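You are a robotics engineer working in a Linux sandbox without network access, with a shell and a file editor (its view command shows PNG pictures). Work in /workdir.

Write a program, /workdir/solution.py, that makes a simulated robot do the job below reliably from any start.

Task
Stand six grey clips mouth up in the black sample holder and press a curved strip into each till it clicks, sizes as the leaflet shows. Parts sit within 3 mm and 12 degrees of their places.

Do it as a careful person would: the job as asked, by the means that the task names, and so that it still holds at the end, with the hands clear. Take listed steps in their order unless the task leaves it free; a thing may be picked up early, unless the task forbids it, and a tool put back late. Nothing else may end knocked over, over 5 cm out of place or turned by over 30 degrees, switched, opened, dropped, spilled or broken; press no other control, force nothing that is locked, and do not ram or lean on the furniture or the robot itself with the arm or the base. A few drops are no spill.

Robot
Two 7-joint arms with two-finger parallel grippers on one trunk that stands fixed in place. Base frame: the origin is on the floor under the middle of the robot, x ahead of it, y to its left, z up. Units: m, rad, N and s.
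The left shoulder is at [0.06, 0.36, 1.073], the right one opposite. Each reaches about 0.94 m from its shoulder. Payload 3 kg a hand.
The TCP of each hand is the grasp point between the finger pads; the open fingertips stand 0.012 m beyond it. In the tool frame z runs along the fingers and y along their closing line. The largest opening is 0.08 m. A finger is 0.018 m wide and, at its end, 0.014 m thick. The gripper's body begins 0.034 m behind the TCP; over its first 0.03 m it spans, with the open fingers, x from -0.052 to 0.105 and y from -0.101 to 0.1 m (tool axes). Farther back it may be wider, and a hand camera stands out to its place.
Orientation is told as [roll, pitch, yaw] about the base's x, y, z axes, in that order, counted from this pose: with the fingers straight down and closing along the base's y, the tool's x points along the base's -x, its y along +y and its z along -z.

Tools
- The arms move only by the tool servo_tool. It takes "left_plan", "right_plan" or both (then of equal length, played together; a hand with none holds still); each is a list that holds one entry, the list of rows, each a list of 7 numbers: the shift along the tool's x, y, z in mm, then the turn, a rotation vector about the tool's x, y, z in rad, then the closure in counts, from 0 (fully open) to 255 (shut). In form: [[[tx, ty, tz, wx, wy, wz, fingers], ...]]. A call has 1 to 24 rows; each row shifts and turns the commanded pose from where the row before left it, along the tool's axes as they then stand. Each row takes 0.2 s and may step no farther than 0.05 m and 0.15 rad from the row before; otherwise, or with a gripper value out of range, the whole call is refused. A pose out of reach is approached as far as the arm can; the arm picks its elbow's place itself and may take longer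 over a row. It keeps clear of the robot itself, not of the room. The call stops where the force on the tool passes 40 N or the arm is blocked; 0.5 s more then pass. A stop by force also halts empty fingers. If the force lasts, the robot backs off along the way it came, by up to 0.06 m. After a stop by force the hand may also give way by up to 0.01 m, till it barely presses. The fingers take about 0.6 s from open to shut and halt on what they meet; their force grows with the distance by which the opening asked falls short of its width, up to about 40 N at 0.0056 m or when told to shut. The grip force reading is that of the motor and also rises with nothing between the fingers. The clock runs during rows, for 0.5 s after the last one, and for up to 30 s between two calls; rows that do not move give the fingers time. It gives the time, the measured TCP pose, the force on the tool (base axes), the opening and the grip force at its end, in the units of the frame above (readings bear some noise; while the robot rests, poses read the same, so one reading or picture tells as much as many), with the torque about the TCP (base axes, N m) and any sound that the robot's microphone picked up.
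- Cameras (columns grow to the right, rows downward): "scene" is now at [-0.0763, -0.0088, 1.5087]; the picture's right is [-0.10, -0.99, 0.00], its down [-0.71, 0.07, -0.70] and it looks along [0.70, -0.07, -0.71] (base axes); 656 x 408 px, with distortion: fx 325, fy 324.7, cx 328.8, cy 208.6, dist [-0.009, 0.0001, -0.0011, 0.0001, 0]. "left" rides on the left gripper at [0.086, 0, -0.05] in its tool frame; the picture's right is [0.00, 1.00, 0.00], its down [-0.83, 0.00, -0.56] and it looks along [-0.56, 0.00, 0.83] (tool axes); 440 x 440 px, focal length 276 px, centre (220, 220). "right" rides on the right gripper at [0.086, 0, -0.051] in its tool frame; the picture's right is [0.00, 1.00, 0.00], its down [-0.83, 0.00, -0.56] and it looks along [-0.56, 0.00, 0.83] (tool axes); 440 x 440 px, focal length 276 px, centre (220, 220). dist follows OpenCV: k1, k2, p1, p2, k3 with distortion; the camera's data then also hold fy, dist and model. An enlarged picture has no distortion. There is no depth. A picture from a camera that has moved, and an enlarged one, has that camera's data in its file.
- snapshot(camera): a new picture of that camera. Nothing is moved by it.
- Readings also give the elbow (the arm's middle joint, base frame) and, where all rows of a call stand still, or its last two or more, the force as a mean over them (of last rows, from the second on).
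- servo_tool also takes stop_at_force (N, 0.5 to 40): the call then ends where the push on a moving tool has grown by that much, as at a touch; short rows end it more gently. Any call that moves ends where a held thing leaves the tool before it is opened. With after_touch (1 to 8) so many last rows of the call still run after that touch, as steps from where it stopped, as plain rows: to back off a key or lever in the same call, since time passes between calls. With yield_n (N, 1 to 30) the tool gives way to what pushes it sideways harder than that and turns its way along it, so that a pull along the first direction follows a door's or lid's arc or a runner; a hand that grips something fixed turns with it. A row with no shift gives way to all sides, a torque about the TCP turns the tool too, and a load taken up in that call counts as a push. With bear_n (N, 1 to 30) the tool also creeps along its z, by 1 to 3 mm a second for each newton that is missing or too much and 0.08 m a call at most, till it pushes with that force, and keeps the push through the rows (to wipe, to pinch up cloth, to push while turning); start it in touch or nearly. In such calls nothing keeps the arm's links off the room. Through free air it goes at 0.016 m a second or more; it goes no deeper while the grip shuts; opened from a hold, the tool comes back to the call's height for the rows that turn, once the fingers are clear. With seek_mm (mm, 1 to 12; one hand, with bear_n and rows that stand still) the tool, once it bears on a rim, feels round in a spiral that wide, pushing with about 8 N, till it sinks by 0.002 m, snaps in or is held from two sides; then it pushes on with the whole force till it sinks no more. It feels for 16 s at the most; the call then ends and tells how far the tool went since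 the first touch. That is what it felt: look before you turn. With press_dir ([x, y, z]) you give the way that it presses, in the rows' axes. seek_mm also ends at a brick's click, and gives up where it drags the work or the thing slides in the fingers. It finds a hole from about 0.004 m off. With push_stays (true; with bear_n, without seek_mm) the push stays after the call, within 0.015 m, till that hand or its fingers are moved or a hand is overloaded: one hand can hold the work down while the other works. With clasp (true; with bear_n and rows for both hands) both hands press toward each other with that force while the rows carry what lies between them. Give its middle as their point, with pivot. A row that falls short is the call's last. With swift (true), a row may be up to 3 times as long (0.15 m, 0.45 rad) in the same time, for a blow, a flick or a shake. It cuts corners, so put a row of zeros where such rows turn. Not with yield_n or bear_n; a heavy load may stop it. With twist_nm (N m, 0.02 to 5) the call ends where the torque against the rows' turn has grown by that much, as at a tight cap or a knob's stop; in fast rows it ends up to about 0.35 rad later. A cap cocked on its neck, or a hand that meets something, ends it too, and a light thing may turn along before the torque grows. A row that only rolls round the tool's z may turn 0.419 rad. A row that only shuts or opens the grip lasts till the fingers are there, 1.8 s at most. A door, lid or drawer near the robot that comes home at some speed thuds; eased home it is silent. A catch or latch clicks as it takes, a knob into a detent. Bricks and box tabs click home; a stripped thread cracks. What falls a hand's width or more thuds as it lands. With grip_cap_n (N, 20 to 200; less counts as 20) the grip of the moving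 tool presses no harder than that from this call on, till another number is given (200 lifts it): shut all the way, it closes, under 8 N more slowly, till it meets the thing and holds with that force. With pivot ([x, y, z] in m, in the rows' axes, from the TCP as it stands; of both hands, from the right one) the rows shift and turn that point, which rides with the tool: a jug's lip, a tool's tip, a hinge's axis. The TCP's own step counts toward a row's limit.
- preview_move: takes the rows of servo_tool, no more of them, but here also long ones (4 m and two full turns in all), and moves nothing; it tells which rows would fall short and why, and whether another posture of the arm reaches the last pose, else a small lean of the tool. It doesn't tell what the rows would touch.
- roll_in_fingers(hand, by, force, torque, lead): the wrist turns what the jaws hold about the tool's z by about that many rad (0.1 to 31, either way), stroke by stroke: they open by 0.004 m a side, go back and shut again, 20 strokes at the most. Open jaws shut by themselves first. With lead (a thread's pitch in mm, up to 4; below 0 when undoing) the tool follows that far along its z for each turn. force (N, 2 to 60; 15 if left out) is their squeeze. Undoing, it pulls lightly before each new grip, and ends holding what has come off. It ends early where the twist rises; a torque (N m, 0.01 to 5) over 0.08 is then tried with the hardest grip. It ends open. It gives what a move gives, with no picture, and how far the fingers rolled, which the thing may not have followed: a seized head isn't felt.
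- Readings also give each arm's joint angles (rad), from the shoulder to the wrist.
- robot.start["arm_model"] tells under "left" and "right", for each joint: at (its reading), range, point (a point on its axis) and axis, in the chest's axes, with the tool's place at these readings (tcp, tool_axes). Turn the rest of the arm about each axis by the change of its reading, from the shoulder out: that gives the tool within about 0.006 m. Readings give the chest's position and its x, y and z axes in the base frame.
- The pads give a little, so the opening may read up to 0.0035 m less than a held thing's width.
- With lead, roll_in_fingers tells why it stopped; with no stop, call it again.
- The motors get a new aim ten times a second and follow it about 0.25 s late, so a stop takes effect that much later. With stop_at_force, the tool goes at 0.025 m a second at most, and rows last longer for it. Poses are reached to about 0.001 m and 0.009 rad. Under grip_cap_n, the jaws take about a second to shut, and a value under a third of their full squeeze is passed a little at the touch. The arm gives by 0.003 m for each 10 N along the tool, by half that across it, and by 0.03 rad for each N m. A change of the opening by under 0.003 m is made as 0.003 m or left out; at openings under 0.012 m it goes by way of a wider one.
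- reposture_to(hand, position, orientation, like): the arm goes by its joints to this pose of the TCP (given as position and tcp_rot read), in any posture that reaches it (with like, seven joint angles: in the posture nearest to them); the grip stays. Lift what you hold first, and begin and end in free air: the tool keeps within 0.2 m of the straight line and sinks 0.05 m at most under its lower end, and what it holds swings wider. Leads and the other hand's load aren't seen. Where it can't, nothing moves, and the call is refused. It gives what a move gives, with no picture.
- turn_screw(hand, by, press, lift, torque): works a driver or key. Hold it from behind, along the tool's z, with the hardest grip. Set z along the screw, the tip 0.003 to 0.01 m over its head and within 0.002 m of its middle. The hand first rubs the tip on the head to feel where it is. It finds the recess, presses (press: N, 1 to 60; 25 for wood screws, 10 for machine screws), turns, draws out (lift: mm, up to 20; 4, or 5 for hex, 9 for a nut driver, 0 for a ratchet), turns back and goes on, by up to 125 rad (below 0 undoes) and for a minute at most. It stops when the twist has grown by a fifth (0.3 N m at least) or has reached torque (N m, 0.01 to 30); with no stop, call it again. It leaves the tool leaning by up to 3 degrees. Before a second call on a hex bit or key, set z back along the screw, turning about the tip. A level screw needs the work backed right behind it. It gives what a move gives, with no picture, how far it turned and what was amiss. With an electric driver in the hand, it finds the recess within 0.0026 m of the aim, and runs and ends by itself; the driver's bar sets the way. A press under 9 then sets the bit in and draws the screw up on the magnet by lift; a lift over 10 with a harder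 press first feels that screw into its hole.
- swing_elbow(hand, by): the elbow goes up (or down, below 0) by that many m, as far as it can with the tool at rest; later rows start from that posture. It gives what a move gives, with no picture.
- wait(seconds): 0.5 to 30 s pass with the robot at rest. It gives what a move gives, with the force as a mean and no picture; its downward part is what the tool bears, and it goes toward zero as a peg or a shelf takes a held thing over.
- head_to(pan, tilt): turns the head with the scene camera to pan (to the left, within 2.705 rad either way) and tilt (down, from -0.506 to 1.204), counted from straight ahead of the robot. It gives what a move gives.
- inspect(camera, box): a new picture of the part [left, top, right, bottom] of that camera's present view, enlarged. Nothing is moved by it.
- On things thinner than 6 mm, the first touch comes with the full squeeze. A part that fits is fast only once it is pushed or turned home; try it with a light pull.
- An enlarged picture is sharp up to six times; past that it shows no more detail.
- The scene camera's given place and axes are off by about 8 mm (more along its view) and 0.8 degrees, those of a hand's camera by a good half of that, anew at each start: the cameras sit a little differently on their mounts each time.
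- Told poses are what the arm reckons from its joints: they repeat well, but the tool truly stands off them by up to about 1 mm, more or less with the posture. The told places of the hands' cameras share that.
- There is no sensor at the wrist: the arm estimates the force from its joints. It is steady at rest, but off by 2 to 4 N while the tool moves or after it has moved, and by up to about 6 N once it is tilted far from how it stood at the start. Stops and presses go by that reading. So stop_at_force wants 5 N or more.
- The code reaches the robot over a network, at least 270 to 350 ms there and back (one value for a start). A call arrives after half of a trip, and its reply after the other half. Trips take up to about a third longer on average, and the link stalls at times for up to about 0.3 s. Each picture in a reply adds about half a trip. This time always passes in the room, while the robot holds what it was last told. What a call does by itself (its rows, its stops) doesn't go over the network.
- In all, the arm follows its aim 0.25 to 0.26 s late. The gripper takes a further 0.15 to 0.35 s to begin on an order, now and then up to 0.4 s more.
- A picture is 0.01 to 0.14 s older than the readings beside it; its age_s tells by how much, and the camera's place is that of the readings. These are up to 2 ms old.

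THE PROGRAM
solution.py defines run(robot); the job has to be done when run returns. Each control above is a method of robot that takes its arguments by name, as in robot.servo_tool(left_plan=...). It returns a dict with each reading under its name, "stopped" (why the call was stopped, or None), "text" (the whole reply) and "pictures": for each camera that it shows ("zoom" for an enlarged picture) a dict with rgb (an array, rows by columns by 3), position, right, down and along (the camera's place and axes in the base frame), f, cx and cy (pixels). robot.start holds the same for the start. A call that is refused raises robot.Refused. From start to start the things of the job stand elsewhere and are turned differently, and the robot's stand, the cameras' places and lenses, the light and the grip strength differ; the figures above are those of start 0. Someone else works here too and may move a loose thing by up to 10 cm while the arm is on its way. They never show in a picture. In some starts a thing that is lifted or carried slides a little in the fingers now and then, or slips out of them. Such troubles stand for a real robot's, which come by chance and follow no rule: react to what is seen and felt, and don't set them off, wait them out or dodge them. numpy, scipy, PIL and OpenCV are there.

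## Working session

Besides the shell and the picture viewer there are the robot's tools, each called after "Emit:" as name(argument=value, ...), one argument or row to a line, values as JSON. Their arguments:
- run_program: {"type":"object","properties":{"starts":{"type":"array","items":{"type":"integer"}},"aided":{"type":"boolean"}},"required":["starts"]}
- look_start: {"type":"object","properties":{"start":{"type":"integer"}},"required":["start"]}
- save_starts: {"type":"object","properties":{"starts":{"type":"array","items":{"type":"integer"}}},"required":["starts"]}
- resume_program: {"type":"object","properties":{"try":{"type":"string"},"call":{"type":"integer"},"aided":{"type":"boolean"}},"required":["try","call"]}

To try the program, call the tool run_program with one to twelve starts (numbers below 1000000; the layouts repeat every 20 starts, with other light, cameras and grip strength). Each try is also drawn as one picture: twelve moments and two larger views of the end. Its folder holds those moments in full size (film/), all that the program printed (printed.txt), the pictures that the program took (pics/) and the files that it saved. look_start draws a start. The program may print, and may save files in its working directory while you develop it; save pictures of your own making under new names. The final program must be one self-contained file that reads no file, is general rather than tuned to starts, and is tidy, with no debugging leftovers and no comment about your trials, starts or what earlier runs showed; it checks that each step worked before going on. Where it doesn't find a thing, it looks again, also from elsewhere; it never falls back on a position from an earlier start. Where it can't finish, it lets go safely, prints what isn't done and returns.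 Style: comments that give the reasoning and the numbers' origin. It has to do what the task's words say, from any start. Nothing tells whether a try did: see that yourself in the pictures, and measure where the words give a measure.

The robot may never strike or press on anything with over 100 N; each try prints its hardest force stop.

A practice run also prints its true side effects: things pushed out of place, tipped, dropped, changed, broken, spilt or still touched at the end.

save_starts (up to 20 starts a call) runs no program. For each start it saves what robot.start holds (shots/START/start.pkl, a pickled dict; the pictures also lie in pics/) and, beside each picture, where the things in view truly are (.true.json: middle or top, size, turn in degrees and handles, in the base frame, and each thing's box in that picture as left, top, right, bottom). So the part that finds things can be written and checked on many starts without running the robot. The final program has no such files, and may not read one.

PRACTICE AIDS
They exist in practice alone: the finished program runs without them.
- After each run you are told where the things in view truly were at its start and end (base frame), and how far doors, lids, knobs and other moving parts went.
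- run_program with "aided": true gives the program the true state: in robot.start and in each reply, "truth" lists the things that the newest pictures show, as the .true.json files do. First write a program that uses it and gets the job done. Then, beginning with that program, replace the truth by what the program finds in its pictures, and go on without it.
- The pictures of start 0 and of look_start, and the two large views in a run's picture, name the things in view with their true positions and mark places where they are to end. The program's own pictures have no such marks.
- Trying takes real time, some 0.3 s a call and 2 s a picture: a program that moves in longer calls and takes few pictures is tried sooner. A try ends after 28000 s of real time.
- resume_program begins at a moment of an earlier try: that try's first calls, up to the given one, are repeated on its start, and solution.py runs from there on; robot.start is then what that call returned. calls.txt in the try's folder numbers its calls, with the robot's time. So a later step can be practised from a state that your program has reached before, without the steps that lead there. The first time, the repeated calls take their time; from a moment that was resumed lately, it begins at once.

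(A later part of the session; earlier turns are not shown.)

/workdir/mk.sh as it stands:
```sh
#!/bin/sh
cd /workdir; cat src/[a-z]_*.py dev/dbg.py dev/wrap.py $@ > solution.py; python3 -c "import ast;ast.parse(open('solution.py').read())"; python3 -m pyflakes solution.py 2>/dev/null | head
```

```bash
cd /workdir; cat src/f_worker.py; cat dev/dbg.py dev/wrap.py
```

```text
# ---------------------------------------------------------------------------
# Moving about the bench, picking and placing
# ---------------------------------------------------------------------------

PLAY = 8.0        # how much wider than a part the fingers open: twice what its place may be off, on each side
HOVER = 35.0      # height over a grip from which the part is looked at once more, clear of the fingertips
TRAVEL_GAP = 8.0  # room kept on long moves, in which the arm lags and cuts corners
LEAST_GAP = 0.8   # room round the fingers at a part; the arm lands within half a millimetre
TOUCH = 6.0       # N; the force estimate wanders by up to 4 N
SHUT = 0.15       # an opening up to this means empty fingers; a strip held by its faces reads more
SEEK_PUSH = 10.0  # N that take a part down its socket, a little over the 8 N with which the seek feels round

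# How the hand holds a part: the pinch, and the tool's frame in the part's frame.
Grip = collections.namedtuple('Grip', 'pinch tool')


def at_height(stance, height):
    return np.r_[stance[:2], height, stance[3:]]


def upright(stance):
    return np.r_[stance[:4], 0, 0]


def room_for(frame, grip, obstacles, slack=0):
    """The least gap (up to 2.5 mm) round the hand that grips a part at this frame, landing slack mm to any side."""
    hand = placed(frame @ grip.tool, np.vstack([finger_solid(grip.pinch.width), hand_solid(grip.pinch.width + PLAY)]))
    shifts = slack * np.array([(1, 0, 0), (-1, 0, 0), (0, 1, 0), (0, -1, 0)])[:4 if slack else 1]
    return clearance(np.vstack([placed(pose(shift), hand) for shift in shifts]), obstacles, 2.5)


class Worker:
    """The working arm, with what it holds and the bench that it must keep clear of."""

    def __init__(self, arm, bench):
        self.arm, self.bench = arm, bench
        self.part = self.grip = None

    @property
    def held_frame(self):
        return self.arm.tool @ inverse(self.grip.tool)

    @property
    def loaded(self):
        return self.part is not None and self.arm.opening > SHUT

    def note_held(self, frame):
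        """Take this as the held part's true frame."""
        self.part.frame, self.grip = frame, Grip(self.grip.pinch, inverse(frame) @ self.arm.tool)

    def gap(self, stances):
        """The least room along a way, for the forearm, the hand and its load."""
        load = placed(inverse(self.grip.tool), self.part.shape.hull) if self.part else NOTHING
        solid, obstacles = np.vstack([hand_solid(self.arm.opening), load]), self.bench.obstacles([self.part])
        return min(min(clearance(placed(tool, solid), obstacles), self.bench.forearm_gap(tool))
                   for tool in map(tool_frame, subdivided(stances, 12, 5)))

    def routes(self, goal):
        """The legs of free ways: straight if that is free; else up, across and down, maybe turning amid the bench.

        The lowest comes first, since a part that falls from high up bounces off the table. An upright hand needs
        the least height, so it may cross upright and lean only at the ends; but a leaning one reaches farther.
        """
        start, manners = self.arm.aim, [np.copy, upright]
        if self.gap([start, goal]) >= TRAVEL_GAP:
            yield [[goal]]
            return
        hub = self.bench.spot(*self.bench.limits.mean(0) - [50, 0])[:2]
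        for rise, detour in sorted(itertools.product(range(0, 220, 10), (0, 60)), key=sum):
            first, last = (at_height(stance, max(start[2], goal[2]) + rise) for stance in (start, goal))
            for manner in tuple(manners):
                ends, down = [manner(first), manner(last)], [upright(goal), goal] if manner is upright else [goal]
                across = [ends[0], *[np.r_[hub, end[2:]] for end in ends if detour], ends[1]]
                if self.gap(across) >= TRAVEL_GAP and min(self.gap([first, ends[0]]), self.gap([ends[1], *down])) > 0.5:
                    manners.remove(manner)
                    yield [[first, *across], down]  # a repeated stance is a pause, which keeps the corner sharp

    def get_to(self, goal):
        """Go to the goal if there is a way. Tells whether there is.

        Leaning the hand in the arm's own plane can run the wrist into its stop, which the preview doesn't foresee.
        With the hand upright the elbow can be swung aside, and then the wrist rolls round the stop.
        """
        arm = self.arm
        for _ in range(3):
            legs = next((legs for legs in self.routes(goal) if arm.reaches(sum(legs, []))), None)
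            if legs is None:
                return False
            if all(arm.arrives(*leg) for leg in legs):
                self.check_load()
                return True
            self.straighten(elbow_rise=-150)
        return False

    def straighten(self, elbow_rise):
        """Lift the hand till there is room to set it upright, do so, and swing the elbow."""
        overs = [at_height(self.arm.aim, self.arm.aim[2] + rise) for rise in range(0, 120, 10)]
        over = next((over for over in overs if self.gap([over, upright(over)]) >= TRAVEL_GAP), overs[-1])
        self.arm.arrives(over, over, upright(over))
        self.arm.swing_elbow(elbow_rise)

    def travel(self, goal):
        if not self.get_to(goal):
            raise Setback('there is no free way for the hand')

    def view(self, point, yaw):
        """Go where the camera sees the point from this side, as close as there is room. Tells whether it got there."""
        stances = [self.arm.aimed_at(point, distance, self.bench.yaw + yaw, pitch)
                   for distance, pitch in ((160, -8), (190, 0), (230, 12))]
        return any(self.gap([stance]) >= TRAVEL_GAP and self.get_to(stance) for stance in stances)

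    def holds(self, pinch):
        """The pads give, so a grip reads about 0.8 mm under the part's width, and up to 3.5 mm on a point."""
        return max(pinch.width - 3.5, SHUT) < self.arm.opening < pinch.width + 1.2

    def check_load(self):
        if self.part and not self.holds(self.grip.pinch):
            raise Setback(f'the {self.part.shape.name} has slipped')

    def lower(self, depth, step=2.0):
        """Go down till something is touched. Gives how far the hand went."""
        start = self.arm.tool[2, 3]
        self.arm.shift(-depth * UP, step, stop_at_force=TOUCH)
        return start - self.arm.tool[2, 3]

    def align(self, tool, point, tolerance):
        """Bring a point (in tool axes) to where it lies at this tool frame.

        The arm lands on a grid of 1 mm, so the tolerance has to be over half of that.
        """
        for _ in range(3):
            error = apply(tool, point) - apply(self.arm.tool, point)
            if (abs(error) < tolerance).all():
                return
            self.arm.shift(np.round(error))

    def sight(self, part):
        """Where the part is seen now. One picture tells no depth, so it keeps its height."""
        picture = self.arm.close_up(part.middle, part.shape.radius + 6, self.bench.things([part]))
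        spread = np.r_[np.full(3, 2.0), 0.1 + 3 * abs(part.frame[2, :3])]  # it may have slid or turned, not tilted
        guesses = [turned(part.frame, part.shape.middle, yaw * part.frame[2, :3]) for yaw in range(-8, 9, 4)]
        quality, frame = locate(part.shape, guesses, [picture], 5, spread, tries=3)
        if quality < GLIMPSED:
            raise Setback(f'the {part.shape.name} is no longer where it was')
        middle = apply(frame, part.shape.middle)
        return slid(frame, middle, picture.eye, part.middle[2] - middle[2])

    def pick(self, part, grip):
        """Look at the part once more from just above it, grip it and lift it.

        That look may be 2 mm off itself. So in a narrow place the fingers follow it only as far as they have room.
        """
        arm, planned, obstacles = self.arm, part.middle, self.bench.obstacles([part])
        self.travel(stance_of(raised(part.frame @ grip.tool, HOVER)))
        arm.set_opening(grip.pinch.width + PLAY)
        part.frame = self.sight(part)
        aims = [pose(share * (planned - part.middle)) @ part.frame for share in np.linspace(0, 1, 5)]
        tool = max(aims, key=lambda aim: min(room_for(aim, grip, obstacles), LEAST_GAP)) @ grip.tool
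        stance = stance_of(tool, arm.aim[3])
        above = max(corners(part.solid)[..., 2].max() - stance[2], 0) + FINGERTIP + 4
        arm.go(at_height(stance, stance[2] + above), step=12)
        self.align(raised(tool, above), np.zeros(3), 0.7)
        # A touch on the table ends up to 3 mm short, as the arm backs off; one on a lying clip, 5 mm or more.
        if self.lower(depth := arm.tool[2, 3] - stance[2], step=4) < depth - 4:
            raise Setback(f'the fingers have met something beside the {part.shape.name}')
        arm.set_opening(0, grip.pinch.squeeze)
        # Closing centres and squares the part; the hand's other errors stay in the grip.
        errors = difference(part.frame @ grip.tool, arm.tool) * [1, 0, 1, 0, 1, 0]
        self.part, self.grip = part, Grip(grip.pinch, nudged(grip.tool, errors))
        if part.slot is not None:
            part.slot = self.held_frame
        if arm.shift(12 * UP, step=4, stop_at_force=15):  # a part weighs a gram, so this much means it is caught
            self.release()
            raise Setback(f'the {part.shape.name} does not come up')
        self.check_load()

    def nudge(self, start, end):
        """Push gently with the shut fingertips from one stance to the other."""
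        self.arm.set_opening(0)
        self.travel(at_height(start, start[2] + HOVER))
        if self.lower(HOVER, step=4) > HOVER - 2:
            self.arm.follow([end], step=2, stop_at_force=TOUCH + 2)
        self.arm.shift(HOVER * UP, step=10)

    def release(self, lift=30.0):
        """Take the load off the hand, open it and lift it."""
        self.arm.follow([at_height(self.arm.aim, self.arm.tool[2, 3])])
        self.arm.set_opening(self.grip.pinch.width + PLAY)
        self.part = self.grip = None
        self.arm.shift(lift * UP, step=10)

    def sink(self, place, width):
        """Lower the held part into its socket or slot; from the rim, feel round this wide. Tells whether it is in."""
        self.lower(self.held_frame[2, 3] - place[2, 3] + 6)
        if self.held_frame[2, 3] - place[2, 3] > 2:
            self.arm.seek(SEEK_PUSH, width)
        self.check_load()
        return self.held_frame[2, 3] - place[2, 3] < 2

    def put(self, place):
        """Set the held part down by touch."""
        self.travel(stance_of(raised(place, 12) @ self.grip.tool))
        self.lower(20)
        self.check_load()
        self.part.frame = place
        self.release()
        self.straighten(elbow_rise=400)  # the posture from which most can be reached

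    def put_back(self):
        """Return the held strip to its slot, which is 7 mm deep. It is let go only once it is in."""
        for width in (3, 4, 5, 6):
            tool = raised(self.part.slot, 10) @ self.grip.tool
            self.travel(stance_of(tool))
            self.align(tool, inverse(self.grip.tool)[:3, 3], np.array([0.55, 0.55, 1.2]))
            if self.sink(self.part.slot, width):
                self.release()
                return


import pickle
LOG=[]
OUT=open('out.txt','w')
np.set_printoptions(suppress=True,linewidth=200,precision=2)
NOW={'t':0,'setbacks':0}
LAST={'q':None}
class Abort(BaseException): pass
MAX_SETBACKS,MAX_TIME=5,2200
def say(*a): print('%6.1f'%NOW['t'],*a,file=OUT,flush=True)
def note(name,**kw): LOG.append(dict(name=name,t=NOW['t'],**kw))
_enlarge=Arm.enlarge
def _enl(self,*a,**k):
    import sys
    p=_enlarge(self,*a,**k); f=sys._getframe(1)
    while f.f_code.co_name in("close_up","<listcomp>","<genexpr>","view","look_at","w"): f=f.f_back
    p.entry=dict(name=f.f_code.co_name,t=NOW['t'],side=self.side,rgb=p.rgb.astype(np.uint8),told=p.told,frame=p.frame,focal=p.focal,centre=p.centre,blockers=p.blockers,drawn=[],tool=self.tool,opening=self.opening,text='',fits=[])
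    LOG.append(p.entry); return p
Arm.enlarge=_enl
_read=Arm._read
def _rd(self,reply):
    _read(self,reply); NOW['t']=reply['time']
    if reply.get('stopped'): say('STOP',self.side,self.tool[:3,3],self.force,reply['stopped'][30:95])
    for ln in reply['text'].split('\n'):
        if 'leant' in ln or 'touch' in ln and 'since' not in ln: say('CONTACT',ln,self.stance if hasattr(self,'aim') else '')
    if reply.get('heard'): say('HEARD',reply['heard'])
    if NOW['t']>MAX_TIME: raise Abort('time')
Arm._read=_rd
_reaches=Arm.reaches
def _rch(self,stances):
    r=_reaches(self,stances)
    if not r: say('unreachable',np.round(stances[-1]))
    return r
Arm.reaches=_rch
def _mark(p,shape,frame,q):
    if hasattr(p,'entry'):
        p.entry['drawn']=p.entry['drawn'][-3:]+[p.outline(shape,frame)[1]]; p.entry['text']+=' %.2f'%q; p.entry['frame']=p.frame
        p.entry['fits'].append((getattr(shape,'name','thing'),frame,p.frame,p.blockers))
_locate=locate
def locate(shape,frames,pictures,*a,**k):
    r=_locate(shape,frames,pictures,*a,**k); LAST['q']=round(float(r[0]),2)
    for p in pictures: _mark(p,shape,r[1],r[0])
    return r
_recognise=recognise
def recognise(shape,frames,pictures,*a,**k):
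    r=_recognise(shape,frames,pictures,*a,**k); m=max(r,key=lambda m:m.evidence)
    LAST['q']='%.2f/%.0f rival %.0f n=%d'%(m.support,m.evidence,max([o.evidence for o in r if angle_between(o.frame,m.frame)>30],default=0),len(pictures))
    for p in pictures: _mark(tied(p,shape,m.frame),shape,m.frame,m.support)
    return r
_init=Setback.__init__
def _si(self,*a):
    _init(self,*a); say('SETBACK',*a,'q',LAST['q']); NOW['setbacks']+=1
    if NOW['setbacks']>=MAX_SETBACKS: raise Abort('setbacks')
Setback.__init__=_si
def save(): pickle.dump(LOG,open('log.pkl','wb'))
def truth(robot):
    T=robot.snapshot(camera='scene').get('truth'); return T['things'] if isinstance(T,dict) else T

_go=Arm.go
def _g(self,*stances,**k):
    try: return _go(self,*stances,**k)
    finally:
        if abs(self.stance-stances[-1]).max()>2.5: say('OFF',self.stance,'want',stances[-1],self.reply[self.side+'_joint angles'],self.opening,self.reply['text'][-200:].replace('\n',' ') if self.reply['stopped'] is None else '')
Arm.go=_g
_ar=Arm.arrives
def _arr(self,*stances,**k):
    r=_ar(self,*stances,**k)
    if not r: say('SHORT by',self.stance-stances[-1],'want',stances[-1],self.reply[self.side+'_joint angles'])
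    return r
Arm.arrives=_arr

import functools,traceback,time as _time
def _fmt(p): 
    f=p.frame; return f"{p.shape.name} at {p.middle} up={f[2,:3]} yaw={heading(f[:3,0]):.0f}"
def trace(owner,name,before=None,after=None):
    fn=getattr(owner,name) if owner else globals()[name]
    def w(*a,**k):
        if before: say(name,before(*a,**k))
        t0=_time.process_time(); r=fn(*a,**k)
        if after: say(name,'->',after(r,*a,**k),'(%.1fs)'%(_time.process_time()-t0))
        return r
    if owner: setattr(owner,name,w)
    else: globals()[name]=w
trace(None,'examine',after=lambda r,w,p,s:f"{p} => {_fmt(r) if r else None} q={LAST.get('m')}")
_mp=match_parts
def match_parts(bench,shapes,pictures,spot,leaning):
    r=_mp(bench,shapes,pictures,spot,leaning)
    if r:
        m=max(r,key=lambda m:m.evidence); LAST['m']='%.2f/%.0f rival %.0f n=%d%s'%(m.support,m.evidence,max([o.evidence for o in r if angle_between(o.frame,m.frame)>30 or o.shape is not m.shape],default=0),len(pictures),' lean'*leaning)
        for p in pictures: _mark(tied(p,m.shape,m.frame),m.shape,m.frame,m.support)
    else: LAST['m']='nothing n=%d'%len(pictures)
    return r
trace(None,'read_row',after=lambda r,*a,**k:[m and m.name[0] for m in r])
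trace(None,'read_rack',after=lambda r,w:[(p.shape.name[0],int(p.middle[1])) for p in w.bench.parts if p.shape is not CLIP])
trace(None,'find_bench',after=lambda B,r,A:f"{B.holder[:3,3]} yaw {B.yaw:.2f} lim {B.limits.ravel()} mount {A.mount}")
trace(None,'grey_patches',after=lambda r,*a:len(r))
trace(Planner,'next_move',after=lambda r,s,p,g,sl:f"{_fmt(p)} slack {sl}: "+(f"w={r[0].pinch.width} pick {stance_of(p.frame@r[0].tool)} to {'GOAL' if r[1] is g else stance_of(r[1]@r[0].tool)}" if r else 'NONE'))
trace(Worker,'pick',after=lambda r,w,p,g:f"q={LAST['q']} {p.middle} w={w.arm.opening:.1f} dev {difference(g.tool,w.grip.tool)} j {w.arm.reply['right_joint angles']}")
_nh=Worker.note_held
def nh(self,frame):
    import sys
    who=sys._getframe(1).f_code.co_name
    say(who,'moved by',difference(self.held_frame,frame),'free fit',difference(frame,self.part.frame)[:3] if who=='hover' else '','q',LAST['q'],'F',self.arm.force,'w %.1f'%self.arm.opening); _nh(self,frame)
Worker.note_held=nh
trace(Worker,'align',after=lambda r,w,t,p,tol:apply(t,p)-apply(w.arm.tool,p))
trace(Worker,'lower',after=lambda r,w,d,**k:f"{r:.1f}/{d:.1f} F={w.arm.force}"+foot(w))
def foot(w):
    if not w.part: return ''
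    p=apply(inverse(w.bench.holder),w.held_frame[:3,3]); p[1]-=ROW[np.argmin(abs(ROW-p[1]))]; return f" foot {p}"
JOB=[]
_sk=Arm.seek
def sk(self,*a):
    w=JOB[-1].worker; a0=self.aim.copy(); _sk(self,*a); t=self.reply['text']; say('SEEK',foot(w),'F',self.force,'stance',self.stance-a0,'|',t[:t.find('time:')].replace('\n',' ')[:400],[k for k in self.reply if not k.startswith(('left','right'))])
    if w.part: self.close_up(w.held_frame[:3,3],14)
Arm.seek=sk
trace(Job,'press_home',after=lambda r,j:f"{r} F={j.arm.force} foot z {j.worker.held_frame[2,3]-j.bench.holder[2,3]:.1f}")
trace(Job,'seen_fitted',after=lambda r,j,p,i,pic:f"{r} {p.shape.name} {i} q={LAST['q']} {difference(j.bench.goal(p.shape,i),p.frame)}")
_cl=Worker.check_load
def cl(self):
    if self.part and not self.holds(self.grip.pinch): say('opening',self.arm.opening,'for',self.grip.pinch.width)
    _cl(self)
Worker.check_load=cl
trace(Planner,'nudge_for',after=lambda r,s,p:f'{_fmt(p)} {r}')
trace(Worker,'nudge',after=lambda r,w,a,b:w.arm.stance)
_run=run
def run(robot):
    try: _run(robot)
    except Abort as a: say('ABORT',a)
    except Exception: say(traceback.format_exc()); raise
    finally: say('END'); save()

import io,base64
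class _P(pickle.Pickler):
    def persistent_id(self,o):
        if isinstance(o,Shape): return ('shape',SHAPES.index(o))
        if o is _P.robot: return ('robot',0)
        if isinstance(o,type) and o.__name__ in ('Job','Arm','Worker','Planner','Bench','Part','Grip','Pinch'): return ('class',o.__name__)
class _U(pickle.Unpickler):
    def persistent_load(self,k): return SHAPES[k[1]] if k[0]=='shape' else _P.robot if k[0]=='robot' else globals()[k[1]]
def dump_state(job):
    _P.robot=job.robot; r=job.arm.reply; job.arm.reply={k:v for k,v in r.items() if k!='pictures'}
    b=io.BytesIO(); _P(b).dump(job); job.arm.reply=r; note('state',state=b.getvalue())
def load_state(robot,data):
    _P.robot=robot; return _U(io.BytesIO(base64.b64decode(data))).load()
_adv=Job.advance
def adv(self,*a):
    JOB[:]=[self]; dump_state(self); say('== STEP',a[0].name,a[1]); return _adv(self,*a)
Job.advance=adv

_fo=Arm.follow
def fo(self,*a,**k):
    import sys
    r=_fo(self,*a,**k)
    if sys._getframe(1).f_code.co_name=='feel': say('  feel',foot(JOB[-1].worker),'roll %.1f'%self.stance[5],'F',self.force,'STOPPED' if r else '')
    return r
Arm.follow=fo
trace(Job,'enter_clip',after=lambda r,j,m,roll:(r,j.arm.close_up(m[:3,3],14) and ''))
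_sh=Arm.shift
def sh(self,*a,**k):
    import sys
    r=_sh(self,*a,**k)
    if sys._getframe(1).f_code.co_name=='press_home': say('  press',foot(JOB[-1].worker),'F',self.force,'pitch %.1f'%self.stance[4],'STOPPED' if r else '')
    return r
Arm.shift=sh
trace(Arm,'swing_elbow',after=lambda r,a,h:(h,a.reply['right_joint angles']))
_ro=Worker.routes
def ro(self,goal):
    for r in _ro(self,goal):
        if self.part: say('carry',self.part.shape.name,'tip height %.0f'%(max(s[2] for s in sum(r,[]))-self.bench.height-12),'legs',[len(l) for l in r])
        yield r
Worker.routes=ro
trace(Worker,'sink',after=lambda r,w,p,wd:(r,wd,(w.held_frame-p)[:3,3]))
```

```bash
cd /workdir; cat src/c_vision.py src/d_arm.py; ls dev; cat dev/res.py dev/o.sh dev/show.py dev/off.py | head -120
```

```text
# ---------------------------------------------------------------------------
# Pictures, and fitting shapes to their edges
# ---------------------------------------------------------------------------

GAMMA = 2.6  # undoing this tone curve puts a blurred edge's steepest point on the true edge

# A fit's support is the share of its edge points that the pictures show: about 0.85 on a thing, 0.25 by chance.
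GLIMPSED = 0.45  # enough for a part that is expected there, in one picture and in the fingers' shade
SEEN = 0.55      # halfway between chance and truth
FOUND = 0.65     # needed in a search, where many tries raise what chance can reach
SURE = 0.78      # further tries would not do much better

Match = collections.namedtuple('Match', 'evidence support shape frame')


class Picture:
    """A picture and its camera's frame.

    blockers is the solid that may stand in its view. A search passes over what the solid known covers.
    """

    def __init__(self, shot, mount=np.zeros(6), blockers=NOTHING):
        axes = Rotation.from_matrix(np.column_stack([shot['right'], shot['down'], shot['along']]))
        self.told = pose(1000 * np.array(shot['position']), axes.as_matrix())
        self.frame = nudged(self.told, mount)
        self.focal, self.centre = shot['f'], np.array([shot['cx'], shot['cy']]) - 0.5
        self.rgb = np.asarray(shot['rgb'], np.float32)
        self.blockers, self.known, self.maps = blockers, NOTHING, {}

    @property
    def eye(self):
        return self.frame[:3, 3]

    def project(self, points, frame=None):
        local = apply(inverse(self.frame if frame is None else frame), points)
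        return self.centre + self.focal * local[..., :2] / np.maximum(local[..., 2:], 1.0)

    def rays(self, pixels):
        flat = (np.asarray(pixels, float) - self.centre) / self.focal
        return np.concatenate([flat, np.ones_like(flat[..., :1])], -1) @ self.frame[:3, :3].T

    def on_plane(self, pixels, height):
        """Where the pixels' rays meet the level plane at this height."""
        rays = self.rays(pixels)
        return self.eye + rays * (height - self.eye[2]) / rays[..., 2:]

    def contains(self, pixels, margin):
        return ((pixels >= margin) & (pixels < np.array(self.rgb.shape[1::-1]) - margin)).all(-1)

    def sample(self, pixels):
        pixels = pixels.astype(np.float32)
        return cv2.remap(self.rgb, pixels[..., 0], pixels[..., 1], cv2.INTER_CUBIC,
                         borderMode=cv2.BORDER_REPLICATE)

    def covered_by(self, solid):
        mask = np.zeros(self.rgb.shape[:2], np.uint8)
        for pixels in np.round(self.project(corners(solid))).astype(np.int32):
            cv2.fillConvexPoly(mask, cv2.convexHull(pixels), 1)
        return mask > 0

    def outline(self, shape, frame):
        """The shape's visible edge points (in its own frame), their pixels and the edges' normals there."""
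        points, tangents = shape.edges(apply(inverse(frame), self.eye))
        world = apply(frame, points)
        pixels = self.project(world)
        seen = self.contains(pixels, 4) & in_sight(world, self.eye, self.blockers)
        along = unit(self.project(apply(frame, points + 0.1 * tangents)) - pixels)
        return points[seen], pixels[seen], np.c_[-along[:, 1], along[:, 0]][seen]

    def find_edges(self, pixels, normals, reach):
        """The offset along each normal to the likeliest edge within reach, and its slope in grey levels a pixel."""
        if not len(pixels):
            return np.zeros(0), np.zeros(0)
        offsets = np.arange(-np.ceil(reach) - 2.5, np.ceil(reach) + 2.6, 0.5)
        line = pixels[:, None] + offsets[:, None] * normals[:, None]
        sideways = np.c_[-normals[:, 1], normals[:, 0]][:, None]
        profile = np.maximum(sum(self.sample(line + k * sideways) for k in (-1.5, -0.5, 0.5, 1.5)) / 4, 1)
        slope = np.linalg.norm(profile[:, 2:] - profile[:, :-2], axis=2) / np.sqrt(3)
        offsets, rows = offsets[1:-1], np.arange(len(pixels))[:, None]
        peak = (slope >= np.roll(slope, 1, 1)) & (slope >= np.roll(slope, -1, 1)) & (abs(offsets) <= reach)
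        merit = peak * np.sqrt(slope) * np.exp(-(offsets / reach) ** 2)
        best = np.clip(np.argmax(merit, 1), 3, len(offsets) - 4)[:, None]
        # The edge's exact place is the centroid of the slope's crest in linear light.
        light = (profile / 255) ** GAMMA
        crest = (light[:, 2:] - light[:, :-2])[rows, best + np.arange(-3, 4)]
        crest = (crest * crest[:, 3:4] / (light[rows, best + 1] + 0.01)).sum(2)
        crest = np.maximum(crest - 0.4 * crest.max(1, keepdims=True), 0) + 1e-12
        found = (crest * offsets[best + np.arange(-3, 4)]).sum(1) / crest.sum(1)
        return found, (slope * peak)[rows, best][:, 0]


def near_sight_line(solid, point, camera, radius):
    """Those boxes of the solid that can hide anything within radius of the point."""
    along = np.linspace(point, camera[:3, 3], 40)
    return solid[(abs(box_coordinates(along, grown(solid, radius + 5))) < 1).all(0).any(1)]


def blobs(mask):
    """The pixels (column, row) of each connected patch of the mask, largest first."""
    count, labels = cv2.connectedComponents(mask.astype(np.uint8))
    order = np.argsort(-np.bincount(labels.ravel(), minlength=count)[1:])[:40] + 1
    return [np.argwhere(labels == label)[:, ::-1] for label in order]


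def opened(mask, size):
    """The mask without what is thinner than size pixels."""
    disc = cv2.getStructuringElement(cv2.MORPH_ELLIPSE, (size, size))
    return cv2.morphologyEx(mask.astype(np.uint8), cv2.MORPH_OPEN, disc) > 0


def fit(shape, frame, pictures, spread, reaches=(6, 4, 2.5, 2)):
    """Move the shape from the frame onto the pictures' edges, looking for them within ever fewer pixels.

    The spread tells how far the frame may be off, along and about its own axes.
    """
    change = np.zeros(6)
    for reach in reaches:
        matches = []
        for picture in pictures:
            points, pixels, normals = picture.outline(shape, nudged(frame, change))
            offsets, slopes = picture.find_edges(pixels, normals, reach)
            good = slopes > 2.5  # grey levels a pixel: above the grain
            matches.append((picture, points[good], (pixels + offsets[:, None] * normals)[good], normals[good]))
        if sum(len(match[1]) for match in matches) < 12:
            break

        def residuals(values):
            place = nudged(frame, values)
            return np.concatenate([((picture.project(apply(place, points)) - found) * normals).sum(1)
                                   for picture, points, found, normals in matches])

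        change = robust_solve(residuals, change, spread, 0.5, rounds=2)
    return nudged(frame, change)


def edge_hits(shape, frame, pictures):
    """For each of the shape's visible edge points, how surely (0 to 1) the pictures show it within a pixel."""
    hits = []
    for picture in pictures:
        _, pixels, normals = picture.outline(shape, frame)
        offsets, slopes = picture.find_edges(pixels, normals, 2)
        hits.append(np.clip(slopes / 3 - 0.5, 0, 1) * (abs(offsets) < 1))
    return np.concatenate(hits)


def support(hits):
    """The share of hits; fewer than 20 points prove little."""
    return hits.sum() / max(len(hits), 20)


def evidence(hits):
    """Hits less misses, which ranks shapes that show more or fewer edges."""
    return (hits - SEEN).sum()


def edge_maps(picture, shrink):
    """Edge strength across each of eight directions. All that is well above the grain (3) counts alike."""
    if shrink not in picture.maps:
        small = cv2.GaussianBlur(cv2.resize(picture.rgb, None, fx=1 / shrink, fy=1 / shrink,
                                            interpolation=cv2.INTER_AREA), (0, 0), 0.6)
        dx, dy = (cv2.Sobel(small, -1, *order, scale=1 / 8) for order in ((1, 0), (0, 1)))
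        across = np.array([np.sqrt(((dx * np.cos(angle) + dy * np.sin(angle)) ** 2).mean(2))
                           for angle in np.arange(8) * np.pi / 8], np.float32)
        along = np.roll(across, 4, axis=0)
        new = cv2.resize(np.float32(~picture.covered_by(picture.known)), small.shape[1::-1])
        picture.maps[shrink] = new * (across ** 2 - along ** 2) / (across ** 2 + along ** 2 + 3.0 ** 2)
    return picture.maps[shrink]


def search(shape, frames, pictures, radius, shrink=2):
    """Slide each frame's outline over the pictures by up to radius mm. Gives the moved frames, best first.

    A frame goes where the pictures' lines of sight meet. With one picture it keeps its height.
    """
    middles = np.array([apply(frame, shape.middle) for frame in frames])
    scores, pulls = np.zeros(len(frames)), np.zeros((len(frames), 3))
    stiffness = np.tile(0.01 * np.outer(UP, UP), (len(frames), 1, 1))
    for picture in pictures:
        span = int(radius * picture.focal / np.linalg.norm(middles[0] - picture.eye) / shrink) + 1
        maps = np.pad(edge_maps(picture, shrink), ((0, 0), (span, span + 1), (span, span + 1)))
        windows = np.lib.stride_tricks.sliding_window_view(maps, (2 * span + 1,) * 2, axis=(1, 2))
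        for index, (frame, middle) in enumerate(zip(frames, middles)):
            _, pixels, normals = picture.outline(shape, frame)
            column, row = np.round((pixels + 0.5) / shrink - 0.5).astype(int).T
            direction = np.round(np.arctan2(normals[:, 1], normals[:, 0]) * 8 / np.pi).astype(int) % 8
            matches = windows[direction, row, column].sum(0) / np.sqrt(max(len(pixels), 20))
            shift = (np.array(np.unravel_index(np.argmax(matches), matches.shape))[::-1] - span) * shrink
            ray = unit(picture.rays(picture.project(middle) + shift))
            across = np.eye(3) - np.outer(ray, ray)
            scores[index] += matches.max()
            stiffness[index] += across
            pulls[index] += across @ (picture.eye - middle)
    moves = np.linalg.solve(stiffness, pulls[..., None])[..., 0]
    return [pose(moves[index]) @ frames[index] for index in np.argsort(-scores)]


def locate(shape, frames, pictures, radius, spread, tries=1, shrink=2):
    """Search from these frames and fit the best few. Gives the best one's support and frame."""
    fits = [fit(shape, frame, pictures, spread) for frame in search(shape, frames, pictures, radius, shrink)[:tries]]
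    return max(((support(edge_hits(shape, frame, pictures)), frame) for frame in fits), key=lambda found: found[0])


def tied(picture, shape, frame, radius=3):
    """A copy of the picture, its camera shifted so that it shows the shape at this frame."""
    seen = fit(shape, search(shape, [frame], [picture], radius)[0], [picture], [2, 2, 2, 0.01, 0.01, 0.01], (5, 3, 2))
    view = copy.copy(picture)
    view.frame = pose((frame - seen)[:3, 3]) @ picture.frame
    return view


def slid(frame, point, eye, rise):
    """The frame moved along the line of sight to a point, so that it rises by this much and looks the same."""
    return pose((point - eye) * rise / (point - eye)[2]) @ frame


def recognise(shape, frames, pictures, radius, slack, tries=1):
    """Like locate, for pictures from several stances, which the arm's error sets a mm or two apart.

    So each picture is tied to the shape, and only the turn (by about slack degrees) has to suit them all.
    Gives a Match for each try, at the mean of the places that the pictures tell.
    """
    ways = unit(np.array([way for way in itertools.product((0, -1, 1), repeat=3) if np.count_nonzero(way) != 2]))
    matches = []
    for frame in search(shape, frames, pictures, radius, shrink=3)[:tries]:
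        for step in (0.9, 0.6, 0.4):  # fitting only catches a turn of under 5 degrees, so climb there first
            nearby = [turned(frame, shape.middle, step * slack * way) for way in ways]
            frame = search(shape, nearby, pictures, 3, shrink=3)[0]
        for reaches in ((8, 6, 4), (4, 2.5, 2)):
            views = [tied(picture, shape, frame) for picture in pictures]
            frame = fit(shape, frame, views, [1, 1, 1, slack, slack, slack], reaches)
        hits = edge_hits(shape, frame, views)
        shift = np.mean([picture.eye - view.eye for picture, view in zip(pictures, views)], axis=0)
        matches.append(Match(evidence(hits), support(hits), shape, pose(shift) @ frame))
    return matches


# ---------------------------------------------------------------------------
# The arm
# ---------------------------------------------------------------------------

FINGERS_DOWN = np.diag([-1.0, 1.0, -1.0])
FULL_OPENING = 80.0
FINGERTIP = 12.0   # how far the fingers reach beyond the TCP
MIDDLE_YAW = 60.0  # the wrist turns about half a turn to either side of this

# The hand in tool axes, from the robot's data and from side views; 1.5 mm more covers its tilt error.
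HAND_BODY = grown(np.vstack([
    boxes((-22, 22, -102, 102, -50, -34), (-32, 32, -104, 104, -110, -50),  # gripper
          (-54, -22, -18, 18, -85, -45), (22, 100, -15, 15, -100, -65),     # connector and camera stalk
          (-55, 55, -55, 55, -135, -110), (-90, 90, -90, 90, -300, -135)),  # wrist
    placed(pose([93, 0, -60.5], turn(y=-34)), boxes((-13, 13, -21, 21, -13, 13)))]), 1.5)
# The forearm ends 207 mm behind the TCP and off to one side. The arm picks that side, so it may be anywhere in a disc.
FOREARM = boxes(*[(-x, x, -y, y, -260, -155) for x, y in ((250, 100), (180, 180), (100, 250))])


def finger_solid(opening):
    """Each finger as its chamfered tip, its pad and the two steps of its shank, as the hand camera shows them."""
    pieces = [(6, 0, 14.5, 9, 12), (9, 0, 14.5, -5, 9), (10, 8, 20.5, -12, -5), (11, 8, 26, -34, -12)]
    return boxes(*[(-half, half, side * (opening / 2 + inner), side * (opening / 2 + outer), top, bottom)
                   for half, inner, outer, top, bottom in pieces for side in (-1, 1)])


def hand_solid(opening):
    return np.vstack([finger_solid(opening), HAND_BODY])


def pad_shape(opening):
    """The lines where the black pads meet the white fingers, and the fingertips' outline."""
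    lines = np.array([((9, 9.55, -4), (9, 9.55, 9)), ((-7, 8.35, -5), (7, 8.35, -5)), ((9, 14.4, 0), (9, 14.4, 9)),
                      ((9, 1.5, 10.3), (9, 13, 10.3)), ((-8.3, 1, -5), (-8.3, 7.5, -5))]) + [0, opening / 2, 0]
    return Shape(*along_lines([*lines, *lines * [1, -1, 1]], 0.5))


def tool_frame(stance):
    """The tool at a stance (x, y, z, yaw, pitch, roll). At yaw 0 its camera is nearest the robot; pitch lifts it."""
    yaw, pitch, roll = stance[3:]
    return pose(stance[:3], turn(z=yaw) @ turn(x=roll, y=pitch) @ FINGERS_DOWN)


def stance_of(frame, near_yaw=MIDDLE_YAW):
    rotation = frame[:3, :3] @ FINGERS_DOWN
    yaw = heading([rotation[0, 0] + rotation[1, 1], rotation[1, 0] - rotation[0, 1]])
    roll, pitch, _ = Rotation.from_matrix(turn(z=-yaw) @ rotation).as_rotvec(degrees=True)
    return np.r_[frame[:3, 3], near_yaw + wrapped(yaw - near_yaw), pitch, roll]


def subdivided(stances, step, swing):
    """The way through these stances in steps of at most step mm and swing degrees."""
    way = [stances[0]]
    for start, end in itertools.pairwise(stances):
        count = max(np.linalg.norm((end - start)[:3]) / step, np.linalg.norm((end - start)[3:]) / swing, 1)
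        way.extend(np.linspace(start, end, int(np.ceil(count)) + 1)[1:])
    return way


class Arm:
    """Moves one hand in base coordinates and takes its camera's pictures."""

    def __init__(self, robot, side):
        self.robot, self.side = robot, side
        self._read(robot.start)
        self.aim = stance_of(self.tool)  # rows add to the commanded pose, so it is kept beside the measured one
        self.closure = 0.0
        picture = Picture(robot.start['pictures'][side])
        self.camera, self.focal = inverse(self.tool) @ picture.told, picture.focal
        self.mount = np.zeros(6)  # how the camera truly sits, from its told place

    def _read(self, reply):
        self.reply = reply
        self.tool = pose(1000 * np.array(reply[self.side + '_position']),
                         Rotation.from_euler('xyz', reply[self.side + '_tcp_rot']).as_matrix() @ FINGERS_DOWN)
        self.opening = 1000 * reply[self.side + '_width']
        self.force = np.array(reply[self.side + '_ft_force'])
        self.heard_snap = 'snap' in str(reply.get('heard'))

    def _plan(self, way):
        steps = [difference(*pair) for pair in itertools.pairwise(map(tool_frame, way))]
        return {self.side + '_plan': [[[*step[:3].tolist(), *np.radians(step[3:]).tolist(), self.closure]
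                                       for step in steps]]}

    @property
    def stance(self):
        return stance_of(self.tool, self.aim[3])

    @property
    def fingers(self):
        return placed(self.tool, finger_solid(self.opening))

    def reaches(self, stances):
        way = subdivided([self.aim, *stances], 1000, 120)
        return 'every row is in reach' in self.robot.preview_move(**self._plan(way))['text']

    def follow(self, stances, step=35.0, **options):
        """Go straight through the stances. Gives the reason if the arm was stopped.

        A row may go 50 mm and turn 8.6 degrees, and a call has 24 of them. A stop moves the commanded pose.
        """
        way = subdivided([self.aim, *stances], step, 7.5)
        for first in range(0, len(way) - 1, 24):
            leg = way[first:first + 25]
            self._read(self.robot.servo_tool(**self._plan(leg), **options))
            self.aim = leg[-1]
            if self.reply['stopped']:
                self.aim = stance_of(self.tool, leg[len(leg) // 2][3])
                if "on the row's line" in self.reply['stopped']:
                    line = unit(leg[-1][:3] - leg[0][:3])
                    self.aim = np.r_[leg[0][:3] + line * (line @ (self.aim - leg[0])[:3]), leg[-1][3:]]
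                return self.reply['stopped']
        return None

    def arrives(self, *stances, step=35.0):
        """Go through free air. Tells whether the tool got there; falling short resets the commanded pose."""
        for way in (stances, stances[-1:]):
            if stopped := self.follow(way, step):
                raise Setback(f'the {self.side} arm was stopped: {stopped}')
            if abs(self.stance - self.aim).max() < 2.5:  # poses are reached to 1 mm and half a degree
                return True
            self.aim = self.stance
        return False

    def go(self, *stances, step=35.0):
        if not self.arrives(*stances, step=step):
            raise Setback(f'the {self.side} arm does not get to its place')

    def swing_elbow(self, rise):
        self._read(self.robot.swing_elbow(hand=self.side, by=rise / 1000))
        self.aim = self.stance

    def shift(self, offset, step=35.0, **options):
        return self.follow([self.aim + np.r_[offset, 0, 0, 0]], step, **options)

    def seek(self, force, width):
        """Bear down and feel round in a spiral till the load sinks; then push on with this force."""
        self.follow([self.aim] * 2, bear_n=force, seek_mm=width, press_dir=(-self.tool[2, :3]).tolist())
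        self.aim = self.stance

    def set_opening(self, opening, squeeze=40):
        self.closure = float(255 * (1 - opening / FULL_OPENING))
        self.follow([self.aim], grip_cap_n=squeeze)

    def enlarge(self, box, blockers=NOTHING):
        shot = self.robot.inspect(camera=self.side, box=[int(side) for side in box])['pictures']['zoom']
        return Picture(shot, self.mount, np.vstack([self.fingers, blockers]))

    def close_up(self, point, radius, blockers=NOTHING):
        """An enlarged picture of what lies within radius of the point; 74 pixels is the sharp limit of six times."""
        camera = nudged(self.tool @ self.camera, self.mount)
        local = apply(inverse(camera), point)
        half = np.clip(round(self.focal * radius / local[2]), 37, 220)
        middle = np.clip(np.round(220 + self.focal * local[:2] / local[2]), half, 440 - half)
        return self.enlarge([*(middle - half), *(middle + half)], near_sight_line(blockers, point, camera, radius))

    def aimed_at(self, point, distance, yaw, pitch):
        """The stance that has the point in the middle of the picture."""
        camera = tool_frame([0, 0, 0, yaw, pitch, 0]) @ self.camera
        return np.r_[point - apply(camera, [0, 0, distance]), yaw, pitch, 0]

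    def calibrate_camera(self):
        """The told camera place is millimetres off. The hand's own fingertips show where it truly sits.

        Other openings put them before another background.
        """
        for opening in (50, 36, 64):
            self.set_opening(opening)
            picture = self.close_up(apply(self.tool, [0, 0, 3]), opening / 2 + 34)
            picture.blockers = NOTHING
            guesses = [raised(self.tool, height) for height in np.arange(-18, 19, 1.5)]
            quality, seen = locate(pad_shape(self.opening), guesses, [picture], 18, [3, 3, 3, 0.3, 0.01, 0.3], 4)
            if quality > 0.75:
                self.mount = difference(picture.told, self.tool @ inverse(seen) @ picture.frame)
                return
        raise Setback('the hand camera does not see the fingertips')


cal14.pkl
cases.pkl
clipx.pkl
dbg.py
e1.py
e10.py
e11.py
e12.py
e13.py
e2.py
e3.py
e4.py
e5.py
e6.py
e7.py
e8.py
e9.py
fk.py
ik.py
lane.py
lib0.py
lib1.py
lint.py
m1.py
m10.py
m11.py
m12.py
m13.py
m14.py
m15.py
m16.py
m2.py
m3.py
m4.py
m5.py
m6.py
m7.py
m8.py
m9.py
mc.py
mont.py
o.sh
off.py
p_lean.py
p_strip.py
reg.py
res.py
show.py
sub.py
sum.sh
t1.py
t2.py
t3.py
v1.py
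v10.py
v11.py
v12.py
v13.py
v14.py
v15.py
v16.py
v17.py
v18.py
v19.py
v2.py
v20.py
v3.py
v4.py
v5.py
v6.py
v7.py
v8.py
v9.py
vis0.py
wrap.py
x0.npy
x_back.py
x_drop.py
x_moving.py
x_reach.py
x_strips.py
# usage: res.py run time [extra files]: builds a solution.py that goes on from the state saved at that time
import sys,pickle,base64,subprocess,re
run,t=sys.argv[1],float(sys.argv[2])
S=min((l for l in pickle.load(open(f'runs/{run}/log.pkl','rb')) if l['name']=='state'),key=lambda l:abs(l['t']-t))
open('/tmp/state.py','w').write(f'''
STATE={base64.b64encode(S['state'])!r}
_jinit=Job.__init__
def _ji(self,robot): self.__dict__.update(load_state(robot,STATE).__dict__); self.worker.__dict__.update(); NOW['t']={S['t']}
Job.__init__=_ji
Job.prepare=lambda self:None
''')
subprocess.run(['./mk.sh','/tmp/state.py',*sys.argv[3:]])
print('state at',S['t'])
L=open(f'runs/{run}/calls.txt').read().split('\n')
for l in L:
    m=re.search(r'([\d.]+) s',l)
    if m and abs(float(m.group(1))-S['t'])<2.5: print(l[:120])
#!/bin/sh
grep -v "feel\|  press\|align\|seen_fitted\|hover moved\|force on the tool changed\|enter_clip\|HEARD snap\|lower ->\|grey_patches\|read_rack\|swing_elbow" runs/$1/out.txt | sed 's/  */ /g; s/\[ /[/g; s/\(\.[0-9]\)[0-9]*/\1/g; s/ j \[.*//' | cut -c1-${2:-230}
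import sys,pickle,cv2,numpy as np,glob
def mont(z,c):
    z=list(z)
    while len(z)%c: z.append(np.zeros_like(z[0]))
    return np.vstack([np.hstack(z[i:i+c]) for i in range(0,len(z),c)])
cols=int(sys.argv[2]); sel=[s for s in sys.argv[3:] if s[0]!='-']; size=300 if '-s' in sys.argv else 440
ims=[]
for run in sorted(glob.glob(sys.argv[1])):
  L=pickle.load(open(run+'/log.pkl','rb')); L=[l for l in L if 'rgb' in l]
  for i,l in enumerate(L):
    def ok(s):
        if s[0]=='t' and s[1].isdigit(): a,b=s[1:].split(':'); return float(a)<=l['t']<=float(b)
        return (s==str(i)) or (':' in s and int(s.split(':')[0])<=i<int(s.split(':')[1])) or s==l['name']
    if sel and not any(ok(s) for s in sel): continue
    im=np.clip(l['rgb'][...,::-1]*1.25,0,255).astype(np.uint8).copy()
    if '-n' not in sys.argv:
        for d,c in zip(l['drawn'][::-1],((0,0,255),(0,255,0),(255,0,255),(0,255,255))):
            for u in d: cv2.circle(im,tuple(np.round(u).astype(int)),0,c,-1)
    im=cv2.rotate(im,cv2.ROTATE_180)
    im=cv2.resize(im,(size,size),interpolation=cv2.INTER_AREA) if im.shape[:2]!=(size,size) else im.copy()
    cv2.putText(im,f"s{run.split('start')[-1]} {i} {l['name']} t{l['t']:.0f}{l['text']}",(3,14),0,0.45,(0,255,255),1); ims.append(im)
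print(len(ims))
cv2.imwrite('/workdir/pics/m.png',mont(ims[:36 if size==300 else 20],cols))
# offline helpers: exec(open('dev/off.py').read())
import glob,pickle,io,base64,time
for f in sorted(glob.glob('src/[a-z]_*.py')): exec(open(f).read())
np.set_printoptions(precision=2,suppress=True,linewidth=200)
class _U(pickle.Unpickler):
    def persistent_load(self,k): return SHAPES[k[1]] if k[0]=='shape' else None if k[0]=='robot' else globals()[k[1]]
def log(run): return pickle.load(open(f'runs/{run}/log.pkl','rb'))
def state(L,t): return _U(io.BytesIO(min((l for l in L if l['name']=='state'),key=lambda l:abs(l['t']-t))['state'])).load()
def pic(l):
    p=Picture.__new__(Picture); p.told,p.frame,p.focal,p.centre,p.rgb,p.blockers,p.maps=l["told"],l['frame'],l['focal'],l['centre'],l['rgb'].astype(np.float32),l['blockers'],{}; p.known=NOTHING; return p
```

```bash
cd /workdir; cat > /tmp/m.py <<'E'
MAX_SETBACKS,MAX_TIME=7,1100
E
./mk.sh /tmp/m.py; wc -l solution.py
```

```text
1991 solution.py
```

Emit:
run_program(
  starts=[125],
)

```text
start 125: the program ran to its end; ended at 594 s after 459 calls; force stops 0; side effects: none; picture: runs/059_start125/film.png
truly, at the start (base frame, m): upright grey clip middle [0.62, -0.087, 0.747], turned -73.0 degrees; upright grey clip middle [0.575, -0.157, 0.755], turned 78.0 degrees; upright grey clip middle [0.604, 0.061, 0.747], turned -5.0 degrees; upright grey clip middle [0.575, -0.104, 0.755], turned 147.0 degrees; upright grey clip middle [0.642, -0.313, 0.747], turned 100.0 degrees; upright grey clip middle [0.428, 0.009, 0.747], turned 79.0 degrees; short sample strip middle [0.662, -0.154, 0.762], turned -90.0 degrees; short sample strip middle [0.662, -0.046, 0.762], turned -90.0 degrees; medium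 sample strip middle [0.667, -0.19, 0.765], turned -90.0 degrees; medium sample strip middle [0.667, -0.082, 0.765], turned -90.0 degrees; long sample strip middle [0.675, -0.01, 0.768], turned -90.0 degrees; long sample strip middle [0.675, -0.118, 0.768], turned -90.0 degrees; white sample box lid flap middle [0.445, 0.159, 0.741], turned to 0.0 degrees (shut 90.0, open 0.0); white sample box left lid wing middle [0.56, 0.252, 0.741], turned to 0.0 degrees (shut 90.0, open 0.0); ink pad middle [0.36, -0.598, 0.828], turned 180.0 degrees; yellow packet middle [0.65, 0.252, 0.75], turned -85.0 degrees
truly, at the end (base frame, m): upright grey clip middle [0.561, -0.082, 0.755], turned -90.0 degrees; upright grey clip middle [0.56, -0.046, 0.755], turned -90.0 degrees; upright grey clip middle [0.561, -0.19, 0.755], turned -90.0 degrees; upright grey clip middle [0.56, -0.01, 0.755], turned -90.0 degrees; upright grey clip middle [0.561, -0.154, 0.755], turned -90.0 degrees; upright grey clip middle [0.561, -0.118, 0.755], turned -90.0 degrees; short sample strip middle [0.566, -0.046, 0.766], turned -90.0 degrees; short sample strip middle [0.566, -0.01, 0.766], turned -90.0 degrees; medium sample strip middle [0.575, -0.118, 0.768], turned -90.0 degrees; medium sample strip middle [0.575, -0.082, 0.768], turned -88.0 degrees; long sample strip middle [0.583, -0.19, 0.77], turned -90.0 degrees; long sample strip middle [0.583, -0.154, 0.77], turned -90.0 degrees; leaflet middle [0.794, -0.13, 0.873], turned -90.0 degrees; white sample box lid flap middle [0.445, 0.159, 0.741], turned to 0.0 degrees (shut 90.0, open 0.0); white sample box middle [0.445, 0.462, 0.741], turned -180.0 degrees; white sample box back wall middle [0.445, 0.356, 0.741], turned to -0.0 degrees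 (shut 90.0, open 0.0)
truly, parts that move: white sample box lid flap turns from 90 (shut) to 0 (open) degrees: 0 at the start, 0 to 0 on the way, 0 at the end; white sample box left lid wing turns from 90 (shut) to 0 (open) degrees: 0 at the start, 0 to 0 on the way, 0 at the end; white sample box back wall turns from 90 (shut) to 0 (open) degrees: -0 at the start, -0 to -0 on the way, -0 at the end; white sample box right side turns from 90 (shut) to 0 (open) degrees: 0 at the start, 0 to 0 on the way, 0 at the end; white sample box right back ear turns from 90 (shut) to 0 (open) degrees: 0 at the start, 0 to 0 on the way, 0 at the end; white sample box lid turns from 90 (shut) to 0 (open) degrees: 0 at the start, 0 to 0 on the way, 0 at the end; white sample box right lid wing turns from 90 (shut) to 0 (open) degrees: 0 at the start, 0 to 0 on the way, 0 at the end
```

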